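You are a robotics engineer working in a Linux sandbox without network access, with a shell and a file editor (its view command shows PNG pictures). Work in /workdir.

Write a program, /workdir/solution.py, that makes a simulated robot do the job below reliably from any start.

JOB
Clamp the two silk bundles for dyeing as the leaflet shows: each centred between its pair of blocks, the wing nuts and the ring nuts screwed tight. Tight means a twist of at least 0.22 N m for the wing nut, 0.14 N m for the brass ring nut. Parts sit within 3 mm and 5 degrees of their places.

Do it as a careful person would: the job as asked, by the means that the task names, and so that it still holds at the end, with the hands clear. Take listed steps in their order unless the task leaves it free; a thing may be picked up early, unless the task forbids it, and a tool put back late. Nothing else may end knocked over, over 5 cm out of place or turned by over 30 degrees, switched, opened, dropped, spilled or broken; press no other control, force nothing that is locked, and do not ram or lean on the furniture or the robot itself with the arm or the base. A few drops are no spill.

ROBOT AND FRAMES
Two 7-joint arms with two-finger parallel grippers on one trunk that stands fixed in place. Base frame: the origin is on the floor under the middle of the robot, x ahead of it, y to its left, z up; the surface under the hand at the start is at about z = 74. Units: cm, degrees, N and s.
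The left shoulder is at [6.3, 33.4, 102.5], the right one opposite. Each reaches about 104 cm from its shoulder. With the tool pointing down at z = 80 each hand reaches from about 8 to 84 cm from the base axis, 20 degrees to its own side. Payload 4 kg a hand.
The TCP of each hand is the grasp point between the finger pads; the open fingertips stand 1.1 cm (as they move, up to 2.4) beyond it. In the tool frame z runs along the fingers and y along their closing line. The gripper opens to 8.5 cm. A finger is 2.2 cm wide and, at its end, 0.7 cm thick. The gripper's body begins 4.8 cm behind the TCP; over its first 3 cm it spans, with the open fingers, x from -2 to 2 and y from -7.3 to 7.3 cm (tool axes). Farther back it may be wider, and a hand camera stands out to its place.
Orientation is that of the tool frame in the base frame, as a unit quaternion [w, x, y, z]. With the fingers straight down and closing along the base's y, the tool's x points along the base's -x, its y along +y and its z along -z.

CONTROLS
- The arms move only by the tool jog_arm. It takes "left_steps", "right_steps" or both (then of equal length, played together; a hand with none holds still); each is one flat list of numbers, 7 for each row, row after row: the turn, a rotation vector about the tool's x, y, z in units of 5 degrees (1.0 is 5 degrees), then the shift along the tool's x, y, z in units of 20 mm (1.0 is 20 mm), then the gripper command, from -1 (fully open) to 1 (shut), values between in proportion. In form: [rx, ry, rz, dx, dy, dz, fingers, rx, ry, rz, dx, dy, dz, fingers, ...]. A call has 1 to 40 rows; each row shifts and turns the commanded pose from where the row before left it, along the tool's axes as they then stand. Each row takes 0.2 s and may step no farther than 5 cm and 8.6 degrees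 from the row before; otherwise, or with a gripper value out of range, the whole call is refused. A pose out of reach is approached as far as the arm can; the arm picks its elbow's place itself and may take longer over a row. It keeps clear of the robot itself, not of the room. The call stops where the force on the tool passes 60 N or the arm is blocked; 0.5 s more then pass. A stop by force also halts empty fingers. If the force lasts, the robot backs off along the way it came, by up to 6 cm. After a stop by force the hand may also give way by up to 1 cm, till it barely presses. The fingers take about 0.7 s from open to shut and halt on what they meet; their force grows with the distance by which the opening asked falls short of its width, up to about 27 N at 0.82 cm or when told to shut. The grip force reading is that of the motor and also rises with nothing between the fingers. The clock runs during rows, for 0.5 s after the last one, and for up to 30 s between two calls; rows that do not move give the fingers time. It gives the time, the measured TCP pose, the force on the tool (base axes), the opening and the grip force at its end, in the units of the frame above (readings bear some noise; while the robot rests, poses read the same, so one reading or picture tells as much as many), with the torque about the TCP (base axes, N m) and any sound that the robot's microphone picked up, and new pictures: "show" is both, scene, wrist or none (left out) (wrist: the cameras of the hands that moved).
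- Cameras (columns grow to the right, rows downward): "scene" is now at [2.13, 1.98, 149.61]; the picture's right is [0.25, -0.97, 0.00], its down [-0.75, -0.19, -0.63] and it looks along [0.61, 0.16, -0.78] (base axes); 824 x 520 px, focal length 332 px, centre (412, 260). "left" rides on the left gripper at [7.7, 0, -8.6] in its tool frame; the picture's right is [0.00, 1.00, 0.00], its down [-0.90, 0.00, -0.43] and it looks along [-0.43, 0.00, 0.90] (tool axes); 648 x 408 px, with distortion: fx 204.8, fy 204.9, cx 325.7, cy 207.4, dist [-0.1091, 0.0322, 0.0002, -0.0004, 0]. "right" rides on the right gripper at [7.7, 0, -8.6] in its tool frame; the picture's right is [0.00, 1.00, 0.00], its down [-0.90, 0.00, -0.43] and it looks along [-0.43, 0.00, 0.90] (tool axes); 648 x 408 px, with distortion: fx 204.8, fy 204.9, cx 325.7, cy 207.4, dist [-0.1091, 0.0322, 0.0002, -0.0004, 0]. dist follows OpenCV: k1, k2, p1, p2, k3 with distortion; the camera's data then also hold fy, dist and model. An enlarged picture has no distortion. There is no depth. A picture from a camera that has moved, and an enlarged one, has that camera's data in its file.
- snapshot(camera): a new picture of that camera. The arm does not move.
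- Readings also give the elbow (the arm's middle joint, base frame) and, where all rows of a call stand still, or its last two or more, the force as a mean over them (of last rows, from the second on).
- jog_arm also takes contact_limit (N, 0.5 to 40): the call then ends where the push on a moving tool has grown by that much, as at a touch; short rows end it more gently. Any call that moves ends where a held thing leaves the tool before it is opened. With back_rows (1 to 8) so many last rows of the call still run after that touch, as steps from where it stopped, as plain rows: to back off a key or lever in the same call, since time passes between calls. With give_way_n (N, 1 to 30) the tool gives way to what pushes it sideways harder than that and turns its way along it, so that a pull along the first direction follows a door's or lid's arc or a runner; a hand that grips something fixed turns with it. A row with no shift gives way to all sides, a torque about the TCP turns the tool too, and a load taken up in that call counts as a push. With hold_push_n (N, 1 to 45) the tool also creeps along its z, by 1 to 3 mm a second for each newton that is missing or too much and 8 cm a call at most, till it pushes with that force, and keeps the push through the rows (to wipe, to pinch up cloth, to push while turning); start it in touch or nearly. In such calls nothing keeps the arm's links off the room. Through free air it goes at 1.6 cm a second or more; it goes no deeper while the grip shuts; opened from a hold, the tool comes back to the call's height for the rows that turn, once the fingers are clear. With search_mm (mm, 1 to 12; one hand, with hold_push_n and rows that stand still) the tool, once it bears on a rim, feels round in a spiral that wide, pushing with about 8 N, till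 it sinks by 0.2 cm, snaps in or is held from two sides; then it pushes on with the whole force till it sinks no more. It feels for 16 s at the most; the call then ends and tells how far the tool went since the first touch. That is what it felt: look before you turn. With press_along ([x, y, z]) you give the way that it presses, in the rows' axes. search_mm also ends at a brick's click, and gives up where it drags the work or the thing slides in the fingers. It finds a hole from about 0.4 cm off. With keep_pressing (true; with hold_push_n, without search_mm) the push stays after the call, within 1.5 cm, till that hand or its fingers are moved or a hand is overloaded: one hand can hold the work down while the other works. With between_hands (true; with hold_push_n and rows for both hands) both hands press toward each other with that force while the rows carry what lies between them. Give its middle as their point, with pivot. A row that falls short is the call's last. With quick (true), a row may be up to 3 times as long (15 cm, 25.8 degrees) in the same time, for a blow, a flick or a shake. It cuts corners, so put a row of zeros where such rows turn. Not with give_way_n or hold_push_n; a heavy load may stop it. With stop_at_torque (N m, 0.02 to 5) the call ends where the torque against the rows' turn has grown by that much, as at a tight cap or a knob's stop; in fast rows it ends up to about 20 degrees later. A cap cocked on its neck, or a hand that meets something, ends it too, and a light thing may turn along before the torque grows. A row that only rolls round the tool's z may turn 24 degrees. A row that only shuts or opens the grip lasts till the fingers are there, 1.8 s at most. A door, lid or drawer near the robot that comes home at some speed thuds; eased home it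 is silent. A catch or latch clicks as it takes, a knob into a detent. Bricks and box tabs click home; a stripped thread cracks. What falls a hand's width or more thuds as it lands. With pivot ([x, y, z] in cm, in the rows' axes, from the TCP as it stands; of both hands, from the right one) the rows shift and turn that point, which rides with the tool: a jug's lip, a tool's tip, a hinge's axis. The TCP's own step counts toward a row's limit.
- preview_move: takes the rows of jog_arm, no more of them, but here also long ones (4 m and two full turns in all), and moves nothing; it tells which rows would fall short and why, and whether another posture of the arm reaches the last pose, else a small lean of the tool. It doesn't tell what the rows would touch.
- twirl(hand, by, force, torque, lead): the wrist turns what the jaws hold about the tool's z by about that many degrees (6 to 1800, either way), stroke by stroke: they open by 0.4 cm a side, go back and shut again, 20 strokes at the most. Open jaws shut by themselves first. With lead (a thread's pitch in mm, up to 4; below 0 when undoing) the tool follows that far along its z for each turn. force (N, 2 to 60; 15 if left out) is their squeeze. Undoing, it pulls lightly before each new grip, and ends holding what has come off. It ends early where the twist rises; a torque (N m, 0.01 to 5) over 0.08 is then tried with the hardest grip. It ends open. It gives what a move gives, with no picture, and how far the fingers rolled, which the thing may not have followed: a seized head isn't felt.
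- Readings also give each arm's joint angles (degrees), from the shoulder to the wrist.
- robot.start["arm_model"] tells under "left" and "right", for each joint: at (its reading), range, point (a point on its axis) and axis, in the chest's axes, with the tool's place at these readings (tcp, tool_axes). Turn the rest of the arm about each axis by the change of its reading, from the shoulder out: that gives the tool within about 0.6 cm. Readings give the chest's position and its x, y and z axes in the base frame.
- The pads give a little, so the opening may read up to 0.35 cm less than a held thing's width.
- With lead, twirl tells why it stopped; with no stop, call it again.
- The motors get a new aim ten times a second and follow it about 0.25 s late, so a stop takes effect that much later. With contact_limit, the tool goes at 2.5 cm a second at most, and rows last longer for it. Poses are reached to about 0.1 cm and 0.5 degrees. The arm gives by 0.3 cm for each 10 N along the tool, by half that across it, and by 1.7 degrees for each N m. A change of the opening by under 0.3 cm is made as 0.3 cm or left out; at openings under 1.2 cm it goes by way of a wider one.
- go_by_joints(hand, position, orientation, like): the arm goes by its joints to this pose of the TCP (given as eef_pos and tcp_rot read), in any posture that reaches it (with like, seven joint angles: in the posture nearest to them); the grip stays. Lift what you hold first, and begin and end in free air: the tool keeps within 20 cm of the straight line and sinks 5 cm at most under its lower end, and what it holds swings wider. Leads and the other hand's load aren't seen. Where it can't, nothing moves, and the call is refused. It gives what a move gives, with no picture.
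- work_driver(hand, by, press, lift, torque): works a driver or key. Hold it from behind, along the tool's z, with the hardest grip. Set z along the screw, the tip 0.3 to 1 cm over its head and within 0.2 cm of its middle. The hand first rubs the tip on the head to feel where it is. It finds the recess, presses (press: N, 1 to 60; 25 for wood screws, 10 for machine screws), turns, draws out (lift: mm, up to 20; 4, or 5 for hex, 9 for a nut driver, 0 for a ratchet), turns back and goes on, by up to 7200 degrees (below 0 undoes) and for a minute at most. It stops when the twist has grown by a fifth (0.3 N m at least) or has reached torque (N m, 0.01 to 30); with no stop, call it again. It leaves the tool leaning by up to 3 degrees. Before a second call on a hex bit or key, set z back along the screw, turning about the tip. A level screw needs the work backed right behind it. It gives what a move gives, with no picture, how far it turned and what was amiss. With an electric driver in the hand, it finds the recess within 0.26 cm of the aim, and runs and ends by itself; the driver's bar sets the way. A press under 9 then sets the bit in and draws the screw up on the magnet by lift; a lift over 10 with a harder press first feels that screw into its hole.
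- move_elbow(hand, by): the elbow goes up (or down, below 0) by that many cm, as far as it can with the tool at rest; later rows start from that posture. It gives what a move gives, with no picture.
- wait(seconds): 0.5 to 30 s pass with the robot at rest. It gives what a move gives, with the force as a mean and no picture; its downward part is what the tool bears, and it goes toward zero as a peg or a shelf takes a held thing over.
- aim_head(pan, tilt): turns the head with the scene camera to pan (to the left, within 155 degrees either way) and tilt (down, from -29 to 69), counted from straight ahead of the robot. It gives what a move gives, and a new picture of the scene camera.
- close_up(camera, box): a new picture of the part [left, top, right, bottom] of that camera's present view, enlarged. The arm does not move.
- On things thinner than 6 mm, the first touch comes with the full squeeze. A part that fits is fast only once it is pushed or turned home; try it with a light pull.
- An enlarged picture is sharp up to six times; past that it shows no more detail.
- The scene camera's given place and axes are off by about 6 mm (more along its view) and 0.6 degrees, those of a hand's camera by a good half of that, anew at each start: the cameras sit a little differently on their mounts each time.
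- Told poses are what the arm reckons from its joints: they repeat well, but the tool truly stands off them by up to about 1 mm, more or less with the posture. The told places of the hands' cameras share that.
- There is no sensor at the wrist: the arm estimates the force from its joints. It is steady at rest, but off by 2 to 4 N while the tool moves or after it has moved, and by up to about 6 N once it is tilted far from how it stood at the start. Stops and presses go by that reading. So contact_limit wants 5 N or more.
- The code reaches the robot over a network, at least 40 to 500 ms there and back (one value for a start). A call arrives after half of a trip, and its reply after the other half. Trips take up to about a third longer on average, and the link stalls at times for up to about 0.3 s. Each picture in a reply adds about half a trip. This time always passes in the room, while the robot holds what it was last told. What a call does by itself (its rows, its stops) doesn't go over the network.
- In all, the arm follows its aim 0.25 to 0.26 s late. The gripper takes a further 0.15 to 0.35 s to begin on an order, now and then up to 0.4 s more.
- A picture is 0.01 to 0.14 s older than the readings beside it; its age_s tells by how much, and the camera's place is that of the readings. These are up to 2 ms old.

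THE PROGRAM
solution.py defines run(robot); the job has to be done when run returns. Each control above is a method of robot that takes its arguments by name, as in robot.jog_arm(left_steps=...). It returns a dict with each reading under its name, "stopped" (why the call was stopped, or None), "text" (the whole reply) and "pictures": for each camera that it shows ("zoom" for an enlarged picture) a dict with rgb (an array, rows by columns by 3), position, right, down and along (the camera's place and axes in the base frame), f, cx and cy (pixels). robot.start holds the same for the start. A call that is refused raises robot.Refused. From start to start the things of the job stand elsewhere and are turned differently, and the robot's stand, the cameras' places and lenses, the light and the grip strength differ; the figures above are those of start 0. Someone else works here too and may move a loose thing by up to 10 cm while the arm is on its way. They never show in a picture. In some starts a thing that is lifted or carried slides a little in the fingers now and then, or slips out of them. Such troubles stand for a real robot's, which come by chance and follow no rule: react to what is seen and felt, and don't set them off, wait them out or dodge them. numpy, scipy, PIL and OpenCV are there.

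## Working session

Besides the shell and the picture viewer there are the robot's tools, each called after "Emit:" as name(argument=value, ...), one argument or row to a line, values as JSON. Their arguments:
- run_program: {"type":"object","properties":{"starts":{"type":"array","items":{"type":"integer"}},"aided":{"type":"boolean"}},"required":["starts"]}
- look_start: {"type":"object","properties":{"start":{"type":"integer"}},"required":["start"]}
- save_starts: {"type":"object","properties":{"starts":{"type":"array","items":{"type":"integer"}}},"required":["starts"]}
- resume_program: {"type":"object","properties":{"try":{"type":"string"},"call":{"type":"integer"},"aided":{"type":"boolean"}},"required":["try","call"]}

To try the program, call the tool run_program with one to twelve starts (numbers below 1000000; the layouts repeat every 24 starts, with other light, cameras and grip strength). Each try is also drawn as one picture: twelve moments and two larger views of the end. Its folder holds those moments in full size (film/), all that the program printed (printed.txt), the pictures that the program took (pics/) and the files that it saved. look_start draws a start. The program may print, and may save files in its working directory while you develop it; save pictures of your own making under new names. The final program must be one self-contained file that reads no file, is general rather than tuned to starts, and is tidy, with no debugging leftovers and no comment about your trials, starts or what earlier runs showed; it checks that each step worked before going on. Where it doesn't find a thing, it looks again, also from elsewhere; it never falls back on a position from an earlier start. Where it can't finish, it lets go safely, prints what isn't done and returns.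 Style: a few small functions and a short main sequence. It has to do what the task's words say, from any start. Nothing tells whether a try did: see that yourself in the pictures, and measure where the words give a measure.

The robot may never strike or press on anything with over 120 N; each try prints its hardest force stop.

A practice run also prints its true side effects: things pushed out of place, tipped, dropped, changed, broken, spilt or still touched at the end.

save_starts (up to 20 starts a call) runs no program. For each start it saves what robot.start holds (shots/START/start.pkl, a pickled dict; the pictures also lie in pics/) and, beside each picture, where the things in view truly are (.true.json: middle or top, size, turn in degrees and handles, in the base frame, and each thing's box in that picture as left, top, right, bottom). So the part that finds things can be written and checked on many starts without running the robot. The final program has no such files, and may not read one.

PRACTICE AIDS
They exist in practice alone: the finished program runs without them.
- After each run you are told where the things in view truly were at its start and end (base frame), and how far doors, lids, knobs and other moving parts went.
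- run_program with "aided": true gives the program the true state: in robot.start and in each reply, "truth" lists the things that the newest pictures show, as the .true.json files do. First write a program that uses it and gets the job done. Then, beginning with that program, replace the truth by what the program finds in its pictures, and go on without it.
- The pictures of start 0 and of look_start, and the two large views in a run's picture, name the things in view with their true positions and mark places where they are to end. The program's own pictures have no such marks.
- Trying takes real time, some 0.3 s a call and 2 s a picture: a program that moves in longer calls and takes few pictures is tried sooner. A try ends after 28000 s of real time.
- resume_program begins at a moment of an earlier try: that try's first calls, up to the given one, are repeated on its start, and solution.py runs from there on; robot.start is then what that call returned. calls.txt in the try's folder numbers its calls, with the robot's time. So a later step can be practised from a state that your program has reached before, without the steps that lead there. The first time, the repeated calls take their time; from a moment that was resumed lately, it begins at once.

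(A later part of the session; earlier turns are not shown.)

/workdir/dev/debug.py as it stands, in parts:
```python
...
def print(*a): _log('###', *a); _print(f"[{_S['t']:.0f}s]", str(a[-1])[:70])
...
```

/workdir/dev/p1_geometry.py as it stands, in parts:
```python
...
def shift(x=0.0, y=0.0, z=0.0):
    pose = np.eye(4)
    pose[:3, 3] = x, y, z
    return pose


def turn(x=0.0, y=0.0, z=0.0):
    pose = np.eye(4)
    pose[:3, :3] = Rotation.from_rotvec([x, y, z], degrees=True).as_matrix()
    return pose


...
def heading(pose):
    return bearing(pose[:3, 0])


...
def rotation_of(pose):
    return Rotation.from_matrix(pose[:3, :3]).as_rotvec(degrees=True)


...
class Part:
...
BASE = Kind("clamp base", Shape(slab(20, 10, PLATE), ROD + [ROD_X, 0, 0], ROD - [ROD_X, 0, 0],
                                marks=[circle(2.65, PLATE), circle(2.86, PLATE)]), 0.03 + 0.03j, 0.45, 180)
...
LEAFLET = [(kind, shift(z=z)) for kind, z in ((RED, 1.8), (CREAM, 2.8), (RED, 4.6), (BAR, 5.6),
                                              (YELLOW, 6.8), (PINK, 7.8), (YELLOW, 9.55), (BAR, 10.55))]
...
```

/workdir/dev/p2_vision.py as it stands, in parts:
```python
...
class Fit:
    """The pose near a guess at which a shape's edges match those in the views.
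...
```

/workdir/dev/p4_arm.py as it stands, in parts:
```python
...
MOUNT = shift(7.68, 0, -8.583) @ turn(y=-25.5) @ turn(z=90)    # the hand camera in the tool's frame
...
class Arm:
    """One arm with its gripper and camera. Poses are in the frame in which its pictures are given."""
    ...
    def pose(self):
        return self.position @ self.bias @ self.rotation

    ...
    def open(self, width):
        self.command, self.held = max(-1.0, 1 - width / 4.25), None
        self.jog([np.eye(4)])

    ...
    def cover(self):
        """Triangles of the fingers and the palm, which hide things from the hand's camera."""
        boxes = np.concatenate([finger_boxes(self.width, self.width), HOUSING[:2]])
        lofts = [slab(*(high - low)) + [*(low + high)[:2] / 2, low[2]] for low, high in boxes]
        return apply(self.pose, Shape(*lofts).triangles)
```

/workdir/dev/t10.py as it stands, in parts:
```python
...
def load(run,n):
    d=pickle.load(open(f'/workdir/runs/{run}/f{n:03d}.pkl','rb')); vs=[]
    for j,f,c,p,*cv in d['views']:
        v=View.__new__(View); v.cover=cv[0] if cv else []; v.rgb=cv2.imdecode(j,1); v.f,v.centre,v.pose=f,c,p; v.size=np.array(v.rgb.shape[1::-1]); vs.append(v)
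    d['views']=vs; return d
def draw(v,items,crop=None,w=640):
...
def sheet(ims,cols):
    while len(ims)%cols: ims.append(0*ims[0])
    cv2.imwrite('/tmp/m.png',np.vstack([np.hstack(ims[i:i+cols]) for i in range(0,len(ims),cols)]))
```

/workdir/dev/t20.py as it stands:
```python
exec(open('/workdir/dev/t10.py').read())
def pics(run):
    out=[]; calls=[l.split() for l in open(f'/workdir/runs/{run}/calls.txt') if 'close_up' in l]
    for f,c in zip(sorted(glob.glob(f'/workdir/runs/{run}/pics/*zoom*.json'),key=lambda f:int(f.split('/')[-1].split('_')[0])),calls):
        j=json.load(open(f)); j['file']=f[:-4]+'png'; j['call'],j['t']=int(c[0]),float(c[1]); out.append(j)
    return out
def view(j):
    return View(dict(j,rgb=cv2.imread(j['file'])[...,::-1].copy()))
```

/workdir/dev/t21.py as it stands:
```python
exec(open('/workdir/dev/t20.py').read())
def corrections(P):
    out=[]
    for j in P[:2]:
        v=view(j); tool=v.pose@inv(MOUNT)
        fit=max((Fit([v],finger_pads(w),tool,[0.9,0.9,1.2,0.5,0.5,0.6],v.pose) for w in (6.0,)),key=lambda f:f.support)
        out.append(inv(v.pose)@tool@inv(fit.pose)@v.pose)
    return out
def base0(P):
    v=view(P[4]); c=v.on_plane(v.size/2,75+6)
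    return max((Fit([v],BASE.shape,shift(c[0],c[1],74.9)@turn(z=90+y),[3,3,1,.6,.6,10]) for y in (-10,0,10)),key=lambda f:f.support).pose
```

View /tmp/m.png

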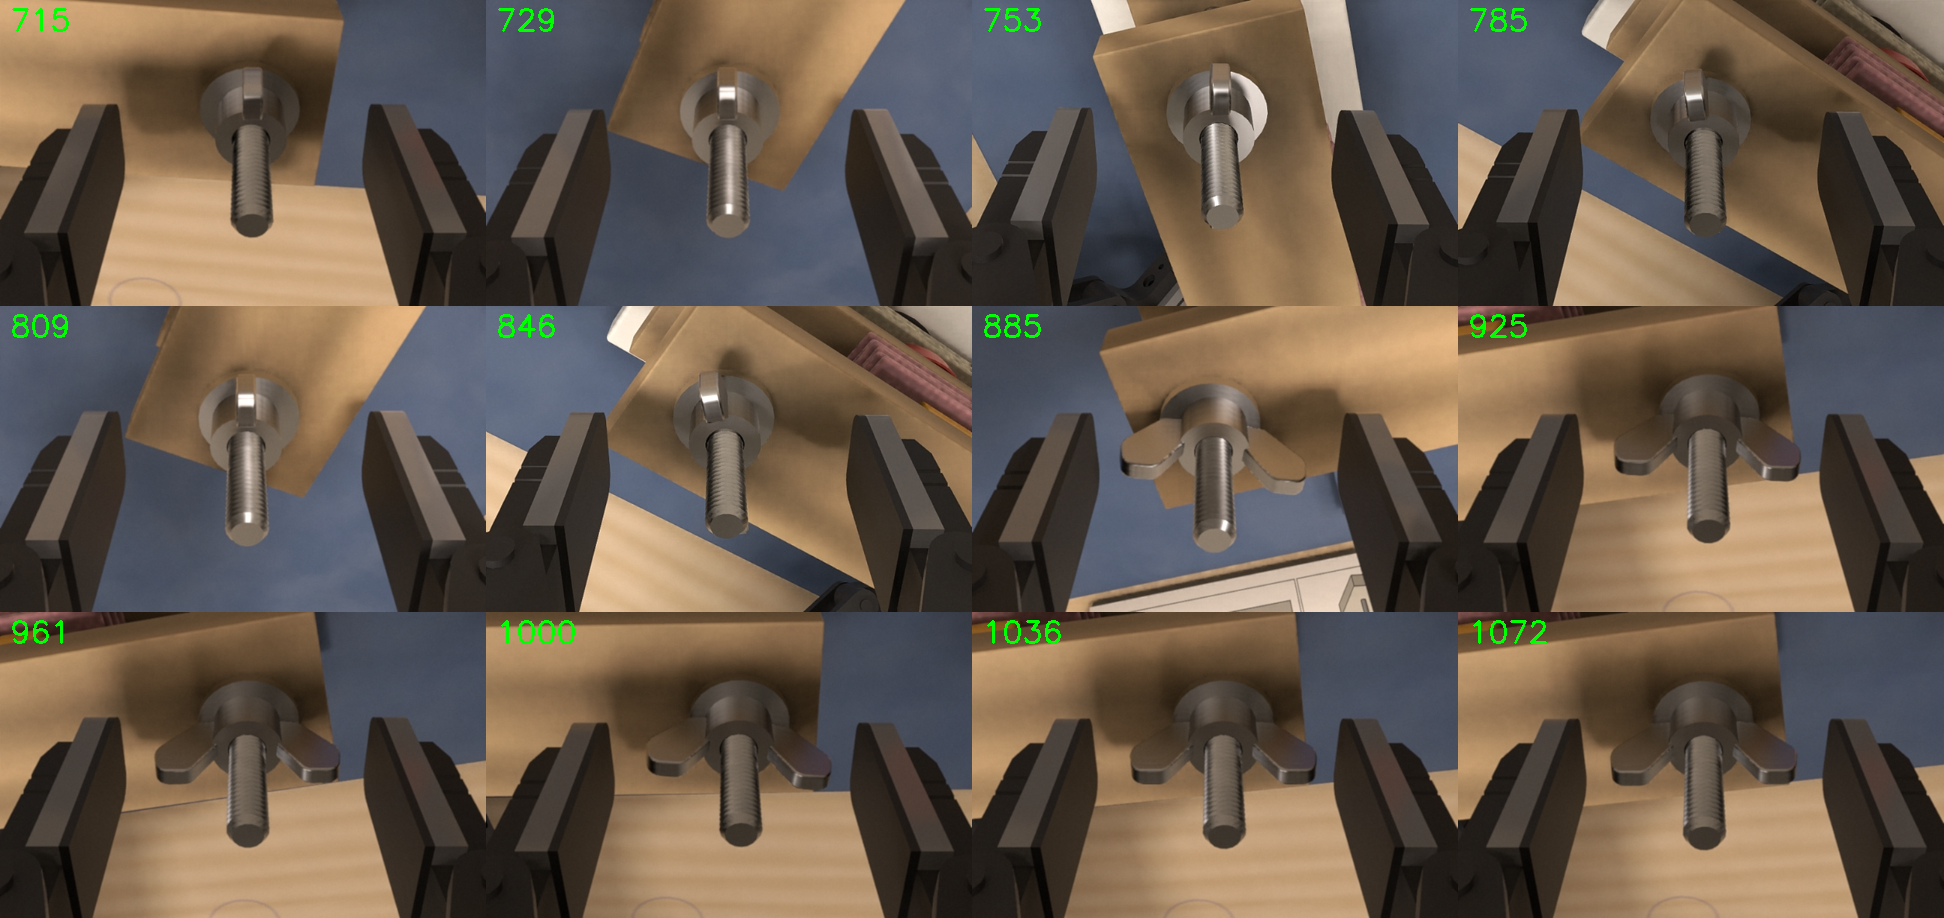

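```bash
cd /workdir; c(){ sed -n $2,$3p runs/051_start$1/calls.txt | awk '{printf "%s:%.1f%s ", $1,$2-p, ($4=="jog_arm"?"":"("substr($4,1,2)")"); p=$2}'; echo; echo; }; c 374 806 890; c 381 682 770; c 376 760 925; cat > /tmp/a.py <<'E'
exec(open('/workdir/dev/t21.py').read())
ims=[]
for r,cs in ('051_start376',(764,799,815,846,860,894,920,937)),('051_start381',(668,685,715,731,762,801,840,862)):
    for a in pics(r):
        if a['call'] in cs: ims.append(cv2.putText(cv2.resize(cv2.imread(a['file']),(486,306)),r[-3:]+' '+str(a['call']),(10,30),0,1,(0,255,0),2))
sheet(ims,4)
E
python3 /tmp/a.py
```

```text
806:1436.5 807:0.8 808:1.5 809:0.1(cl) 810:0.2(cl) 811:4.6 812:0.8 813:1.6 814:2.0 815:1.2 816:1.2 817:1.2 818:1.2 819:1.3 820:1.1 821:1.3 822:1.2 823:1.2 824:1.3 825:1.3 826:1.2 827:1.6 828:3.4 829:4.0 830:1.8(go) 831:1.4 832:1.7 833:3.1 834:2.7(go) 835:4.1 836:1.0 837:0.2(cl) 838:2.7 839:6.0 840:0.1(cl) 841:1.8 842:2.5 843:1.4 844:0.8 845:1.4 846:0.2(cl) 847:0.1(cl) 848:5.0 849:1.6 850:1.2 851:1.2 852:1.2 853:1.2 854:1.3 855:1.2 856:1.2 857:1.2 858:1.3 859:1.9 860:1.3 861:1.2 862:1.2 863:1.2 864:1.2 865:1.3 866:2.1 867:3.5 868:3.1 869:1.0(go) 870:1.4 871:1.7 872:4.0 873:1.4(go) 874:5.3 875:1.0 876:0.1(cl) 877:2.3 878:8.0 879:0.1(cl) 880:1.8 881:2.2 882:1.5 883:0.8 884:1.4 885:0.1(cl) 886:0.2(cl) 887:8.4 888:0.8 889:0.8 890:0.8 

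682:1424.3 683:2.5 684:5.3 685:0.4(cl) 686:0.5(cl) 687:5.2 688:1.0 689:1.1 690:1.1 691:1.1 692:1.8 693:1.5 694:1.5 695:1.5 696:2.2 697:3.5 698:4.6 699:2.0(go) 700:1.6 701:1.8 702:4.1 703:1.1(go) 704:3.8 705:1.3 706:0.4(cl) 707:3.3 708:7.2 709:0.4(cl) 710:2.3 711:2.5 712:1.6 713:1.1 714:1.7 715:0.4(cl) 716:0.6(cl) 717:4.8 718:2.2 719:1.5 720:1.5 721:1.4 722:1.5 723:1.5 724:1.5 725:1.5 726:1.5 727:1.5 728:1.4 729:1.9 730:5.3 731:0.4(cl) 732:0.6(cl) 733:4.7 734:1.1 735:1.9 736:1.5 737:1.5 738:1.6 739:1.5 740:1.5 741:1.5 742:1.5 743:1.7 744:3.5 745:4.0 746:1.1(go) 747:1.8 748:1.9 749:4.6 750:1.9(go) 751:4.8 752:2.2 753:0.4(cl) 754:2.8 755:7.3 756:0.4(cl) 757:2.2 758:2.4 759:1.7 760:1.0 761:1.7 762:0.5(cl) 763:0.5(cl) 764:5.0 765:1.1 766:2.1 767:2.6 768:3.5 769:3.7 770:1.8(go) 

760:1368.8 761:1.4 762:0.8 763:1.3 764:0.1(cl) 765:0.1(cl) 766:4.5 767:0.8 768:0.7 769:0.8 770:0.7 771:1.6 772:1.1 773:1.2 774:1.1 775:1.2 776:1.1 777:1.3 778:1.1 779:1.3 780:1.1 781:1.2 782:1.4 783:3.9 784:4.9 785:0.9(go) 786:1.4 787:0.7 788:2.0 789:0.9 790:0.1(cl) 791:1.6 792:7.7 793:0.1(cl) 794:2.4 795:2.5 796:1.4 797:0.8 798:1.4 799:0.0(cl) 800:0.1(cl) 801:4.5 802:0.9 803:0.7 804:0.8 805:1.9 806:1.2 807:1.2 808:1.3 809:1.1 810:1.2 811:1.1 812:1.2 813:1.3 814:5.0 815:0.0(cl) 816:0.1(cl) 817:4.5 818:0.7 819:1.4 820:1.1 821:1.2 822:1.1 823:1.2 824:1.1 825:1.2 826:1.2 827:1.1 828:1.2 829:1.4 830:4.3 831:4.3 832:0.7(go) 833:1.4 834:0.7 835:2.0 836:1.1 837:0.0(cl) 838:1.7 839:9.3 840:0.1(cl) 841:2.7 842:2.4 843:1.3 844:0.8 845:1.5 846:0.0(cl) 847:0.1(cl) 848:4.7 849:1.5 850:1.2 851:1.1 852:1.2 853:1.1 854:1.2 855:1.1 856:1.2 857:1.1 858:1.4 859:5.0 860:0.0(cl) 861:0.1(cl) 862:4.5 863:0.8 864:0.8 865:0.7 866:0.8 867:1.7 868:1.2 869:1.1 870:1.2 871:1.2 872:1.1 873:1.3 874:1.1 875:1.3 876:1.1 877:1.4 878:3.9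 879:4.9 880:1.0(go) 881:1.3 882:0.8 883:1.9 884:1.0 885:0.1(cl) 886:1.7 887:8.5 888:0.1(cl) 889:1.7 890:2.4 891:1.3 892:0.8 893:1.4 894:0.0(cl) 895:0.1(cl) 896:4.4 897:1.6 898:1.3 899:1.1 900:1.2 901:1.1 902:1.2 903:1.3 904:4.3 905:3.9 906:1.1(go) 907:1.4 908:0.7 909:2.0 910:0.9 911:0.1(cl) 912:1.5 913:8.6 914:0.0(cl) 915:2.0 916:2.2 917:1.3 918:0.8 919:1.3 920:0.1(cl) 921:0.1(cl) 922:4.4 923:0.8 924:1.3 925:1.2 
```

View /tmp/m.png

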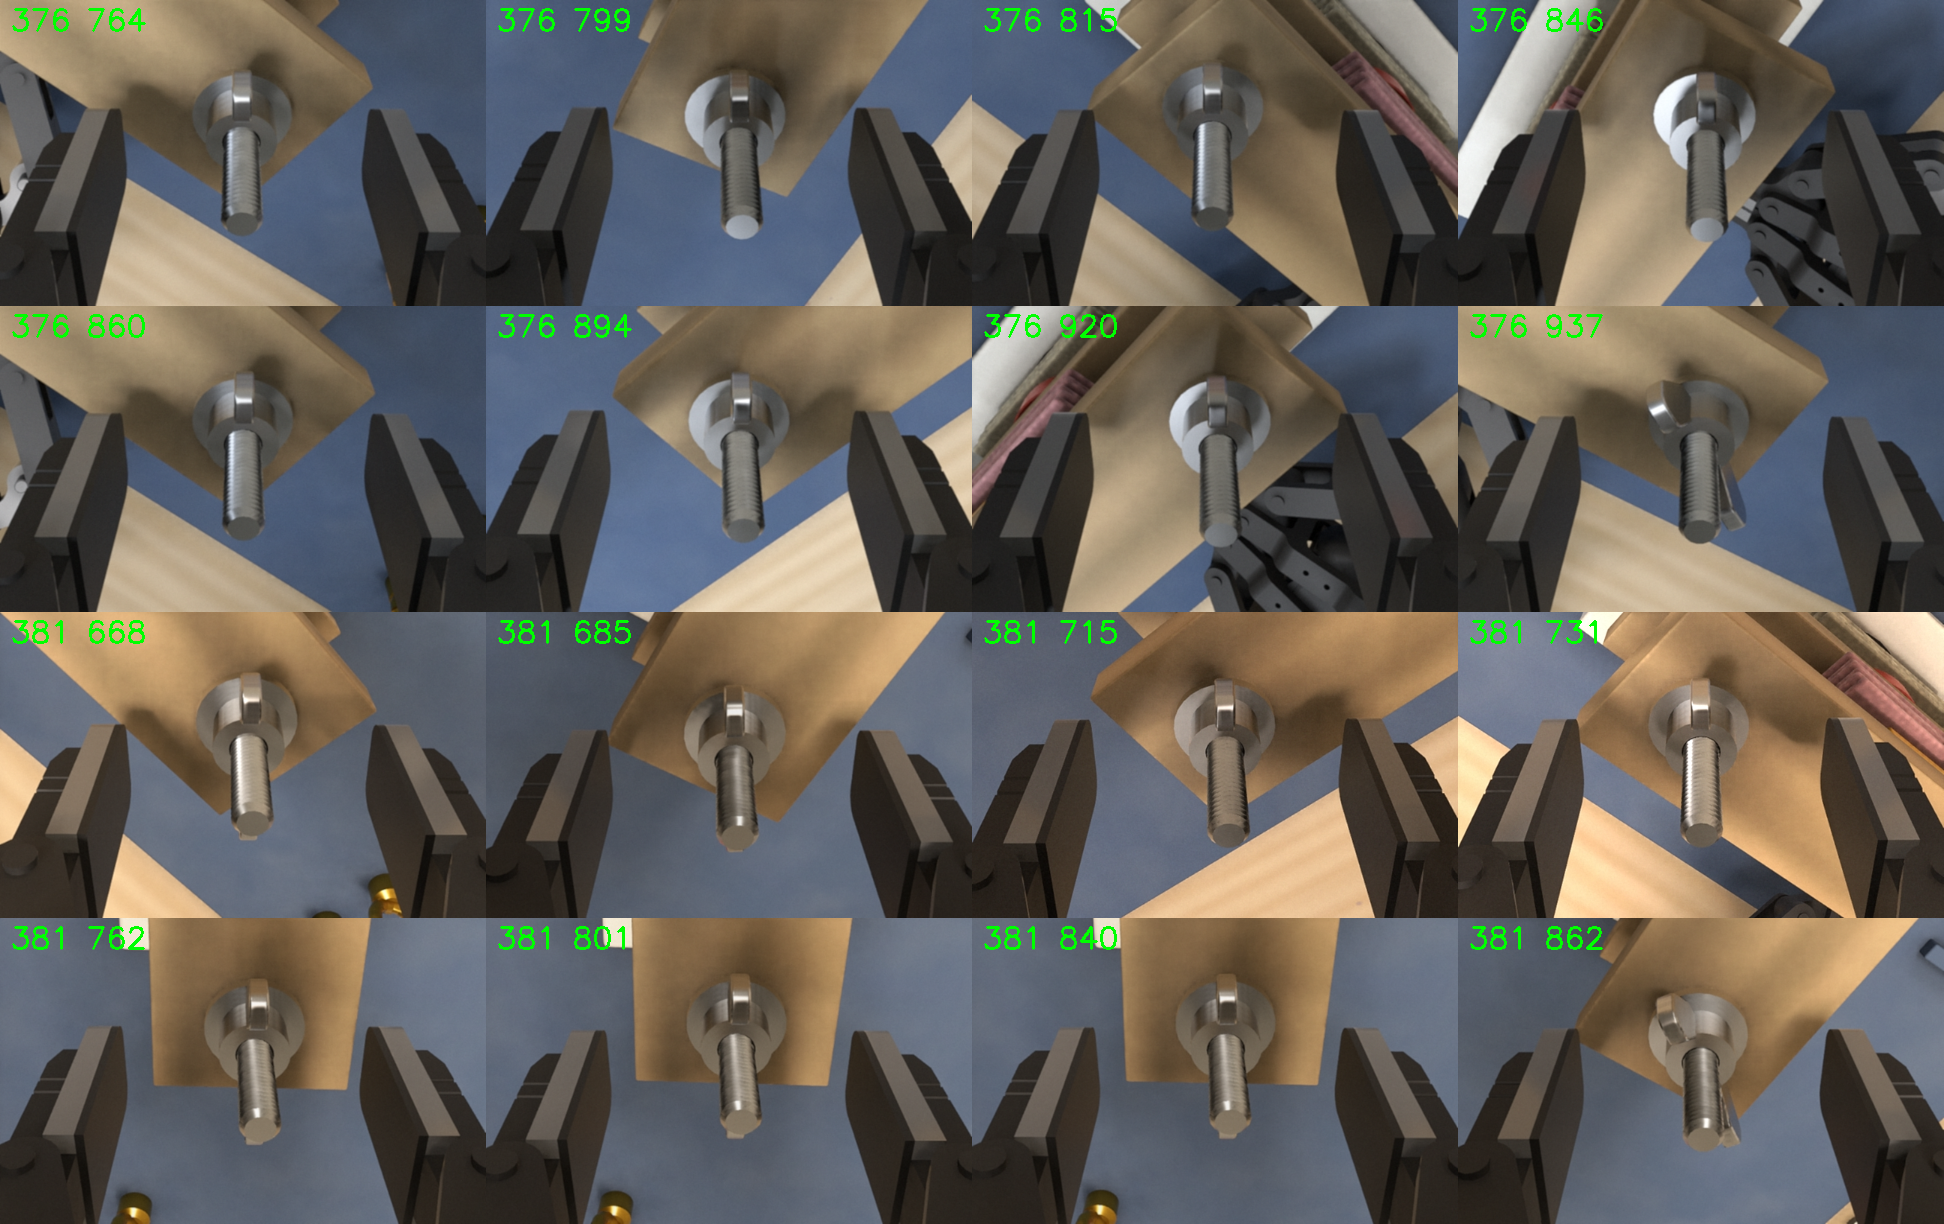

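```bash
cd /workdir; c(){ sed -n $2,$3p runs/051_start$1/calls.txt | awk '{printf "%s%.1f ", ($4=="jog_arm"?"":$1"("substr($4,1,2)")"),$2-p; p=$2}'; echo; echo; }; c 374 578 810; c 376 490 650; cat > /tmp/a.py <<'E'
exec(open('/workdir/dev/t21.py').read())
ims=[]
for r,side,B0,cs in (('051_start381',1,shift(64.7,6.4,74.95)@turn(z=90),(685,762,801,840)),):
    P=pics(r); C=corrections(P)[side]
    arm=Arm(types.SimpleNamespace(start=pickle.load(open('/workdir/shots/0/start.pkl','rb'))),'right'); arm.width=5.4
    for a,b in zip(P,P[1:]):
        if a['call'] in cs:
            va,vb=view(a),view(b); tool=va.pose@inv(MOUNT); arm.position,arm.rotation=shift(*tool[:3,3]),inv(shift(*tool[:3,3]))@tool
            for v in va,vb: v.pose=v.pose@C; v.cover=[arm.cover()]
            B=shift(*tool[:2,3],74.95)@turn(z=90)@shift(7.55)
            st=[Part(k,B@p).triangles for k,p in LEAFLET[:12]]; s=.5
            f=Fit([vb,va],BASE.shape,B,[s,s,s/2,.6,.6,4*s],shift(*B[:3,3])@turn(z=heading(tool)),st)
            print(a['call'],tool[:3,3],'base d',(f.pose-B)[:3,3],rotation_of(inv(B)@f.pose),round(f.support,2),'nut d',((f.pose-B)@LEAFLET[10][1])[:3,3])
            ims+=[draw(vb,[(BASE.shape,f.pose,st)],None,900)]
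sheet(ims,2)
E
python3 /tmp/a.py
```

```text
1032.1 579(cl)0.2 580(cl)0.2 3.5 0.8 1.6 6.2 1.9 1.5 3.5 588(go)2.0 4.0 1.0 591(cl)0.1 2.4 5.9 594(cl)0.1 1.9 2.2 1.4 0.8 1.5 600(cl)0.1 601(cl)0.1 4.6 0.8 1.6 1.2 1.2 1.2 1.2 1.2 1.2 1.2 1.3 1.1 1.3 1.8 5.2 617(cl)0.1 618(cl)0.1 3.7 1.7 1.2 1.2 1.2 1.3 1.2 1.2 1.3 1.2 1.2 3.5 3.0 632(go)1.4 1.4 1.4 4.0 636(go)1.2 4.2 1.1 639(cl)0.1 2.6 7.8 642(cl)0.1 1.8 2.3 1.4 0.8 1.4 648(cl)0.2 649(cl)0.1 2.8 0.8 0.9 1.8 1.2 1.2 1.2 1.2 1.2 1.2 1.2 1.3 1.2 1.2 1.2 1.2 1.7 3.4 3.8 669(go)1.8 1.4 1.7 3.1 673(go)1.9 4.0 1.2 676(cl)0.2 2.3 6.2 679(cl)0.2 1.8 2.2 1.5 0.8 1.4 685(cl)0.1 686(cl)0.2 4.5 0.8 1.4 1.2 1.2 1.3 1.2 1.2 1.2 1.4 3.8 3.8 699(go)2.0 1.4 1.4 4.1 703(go)1.5 3.8 1.0 706(cl)0.1 2.6 7.8 709(cl)0.1 1.7 2.2 1.4 1.5 1.4 715(cl)0.1 716(cl)0.2 4.7 0.9 1.6 1.2 1.2 1.2 1.2 1.3 1.2 1.2 1.4 5.0 729(cl)0.2 730(cl)0.1 3.6 0.8 1.4 1.5 3.2 4.0 737(go)2.1 1.4 1.5 4.0 741(go)0.8 4.2 1.0 744(cl)0.2 2.6 6.4 747(cl)0.2 1.9 2.2 1.4 0.8 1.6 753(cl)0.1 754(cl)0.2 4.6 0.8 1.0 0.8 0.8 1.4 1.2 1.2 1.2 1.3 1.2 1.2 1.2 1.3 1.2 1.2 1.2 1.2 1.2 1.3 1.2 1.2 1.2 2.0 1.2 1.2 1.2 1.3 2.1 5.1 785(cl)0.1 786(cl)0.2 4.0 1.8 1.2 1.4 3.9 3.0 793(go)1.3 1.4 1.6 4.1 797(go)1.1 4.3 1.0 800(cl)0.1 2.4 7.8 803(cl)0.2 1.8 2.2 1.4 0.8 1.5 809(cl)0.1 810(cl)0.2 

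833.1 1.4 4.9 493(cl)0.1 494(cl)0.1 4.4 0.8 0.8 0.7 0.8 1.4 5.3 1.4 2.5 5.0 3.0 506(cl)0.0 2.0 0.7 2.0 0.9 1.3 1.6 3.0 4.3 515(go)1.7 1.8 3.9 0.8 519(cl)0.0 1.8 0.8 522(cl)0.0 1.8 0.8 525(cl)0.0 526(cl)0.1 527(cl)1.8 2.9 3.0 530(go)1.4 2.7 0.7 533(cl)0.1 1.8 0.9 536(cl)0.1 1.8 0.7 539(cl)0.1 1.6 1.9 0.8 543(cl)0.0 1.8 0.8 546(cl)0.1 1.8 0.7 549(cl)0.1 31.3 3.8 552(go)0.9 4.3 3.0 555(cl)0.0 2.0 0.7 2.0 0.7 1.2 1.6 2.9 4.4 564(go)1.1 1.3 4.0 0.8 568(cl)0.0 1.8 0.8 571(cl)0.0 2.0 0.7 574(cl)0.1 575(cl)0.0 576(cl)1.9 2.0 3.1 579(go)0.9 2.5 0.8 582(cl)0.1 1.8 0.7 585(cl)0.1 1.8 0.7 588(cl)0.1 1.7 1.9 0.8 592(cl)0.0 1.8 0.8 595(cl)0.0 2.6 0.7 598(cl)0.1 31.8 4.5 601(go)0.9 4.3 3.0 604(cl)0.1 1.9 2.0 0.7 0.8 0.8 1.1 1.7 3.1 3.2 614(cl)0.0 3.4 2.0 1.1 1.3 5.9 620(go)3.3 0.8 4.5 3.0 624(cl)0.0 1.9 0.7 0.8 0.7 2.0 0.8 0.7 1.2 1.5 3.6 0.8 636(cl)0.0 637(cl)1.3 1.9 0.7 0.8 0.7 0.8 2.5 1.6 1.6 1.7 5.2 648(cl)0.0 649(cl)0.1 4.6 

685 [64.85 -1.15 90.09] base d [-0.05  0.07 -0.04] [-0.07  0.07  0.54] 0.38 nut d [ 0.01  0.09 -0.03]
762 [64.69 -1.32 89.96] base d [0.27 0.42 0.3 ] [-0.64  0.8   0.57] 0.38 nut d [0.21 0.58 0.41]
801 [64.76 -1.39 90.21] base d [0.16 0.44 0.22] [-0.48  0.64  0.65] 0.37 nut d [0.15 0.57 0.3 ]
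840 [64.98 -1.34 90.19] base d [0.03 0.28 0.04] [-0.18  0.29  1.35] 0.37 nut d [0.17 0.34 0.08]
```

View /tmp/m.png

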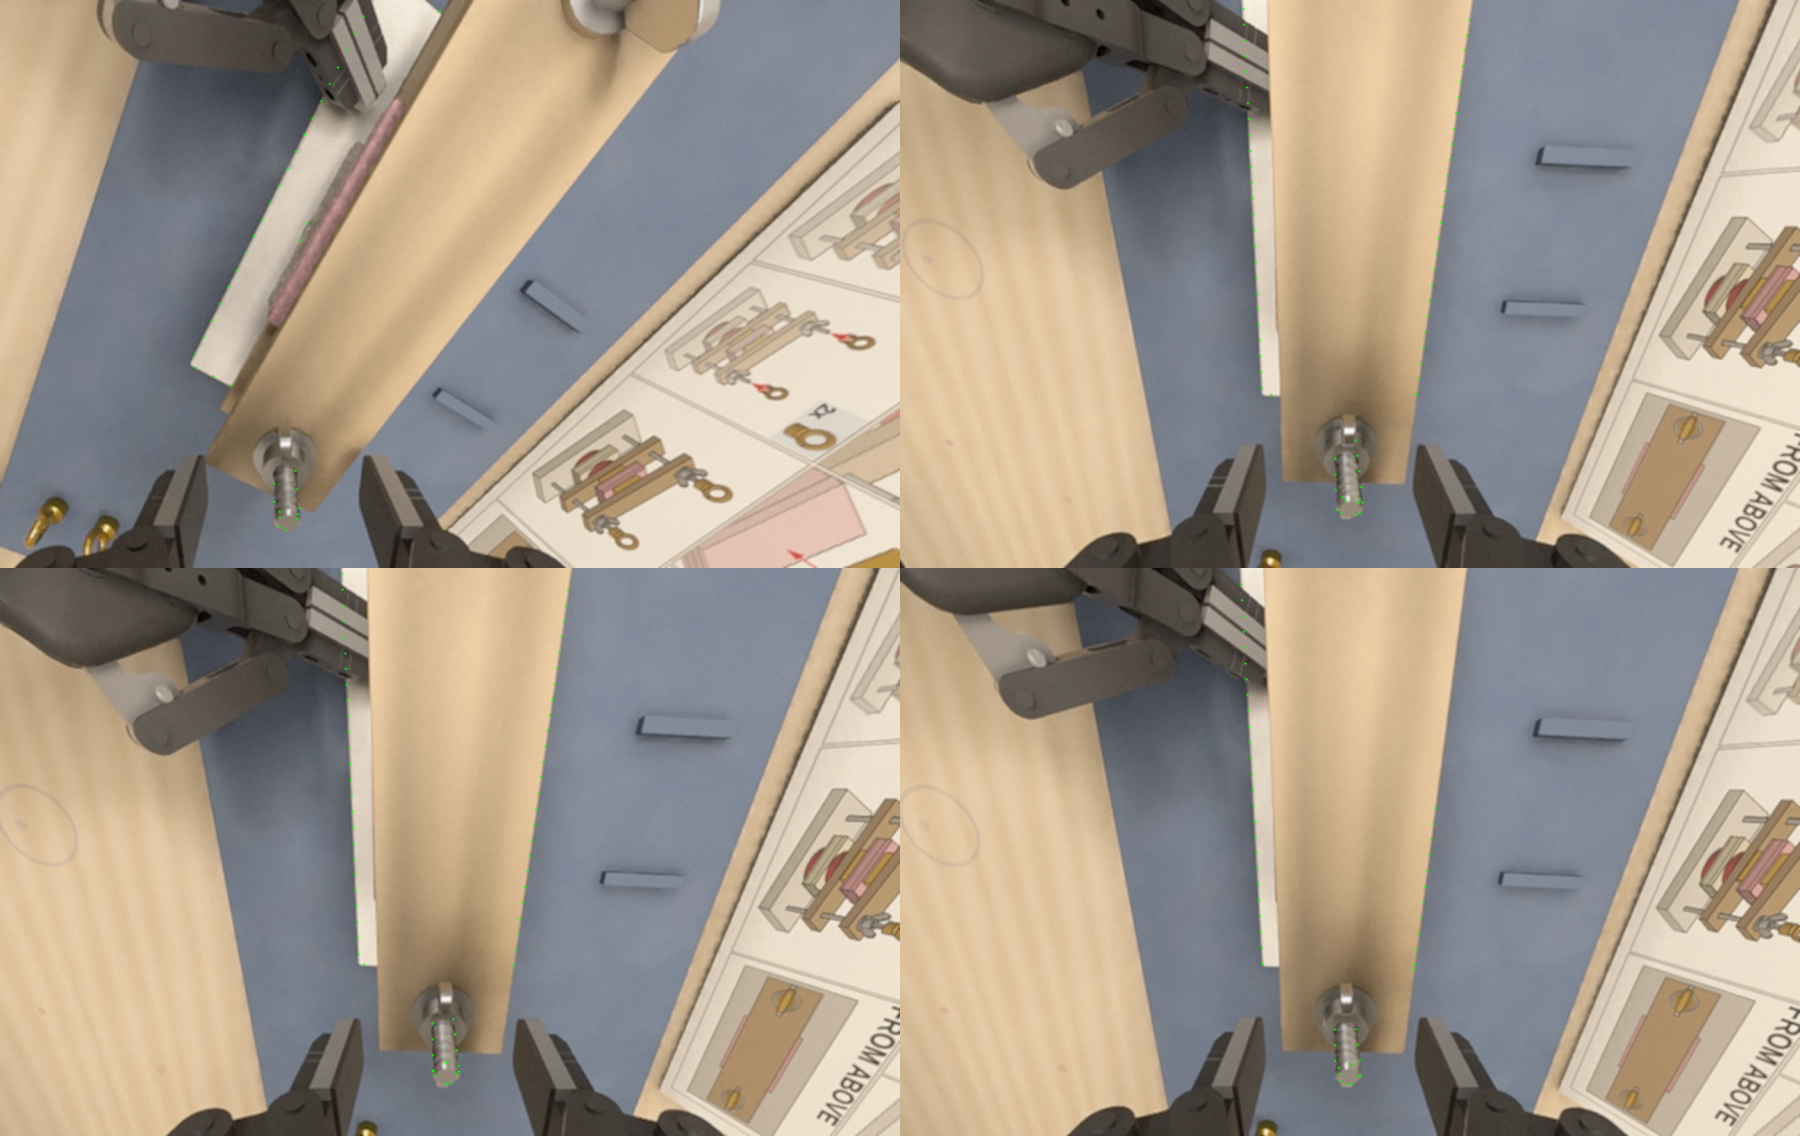

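```bash
cd /workdir; cat > /tmp/a.py <<'E'
exec(open('/workdir/dev/t21.py').read())
ims=[]
for a in pics('051_start374'):
    if a['call'] in (800,803,810,837,840,847,876,879,886): ims.append(cv2.putText(cv2.resize(cv2.imread(a['file']),(648,408)),str(a['call']),(10,30),0,1,(0,255,0),2))
sheet(ims,3)
E
python3 /tmp/a.py; ls runs/051_start374/film
```

```text
00_0s.png
01_33s.png
02_123s.png
03_218s.png
04_303s.png
05_471s.png
06_647s.png
07_991s.png
08_1160s.png
09_1357s.png
10_1677s.png
11_1919s.png
```

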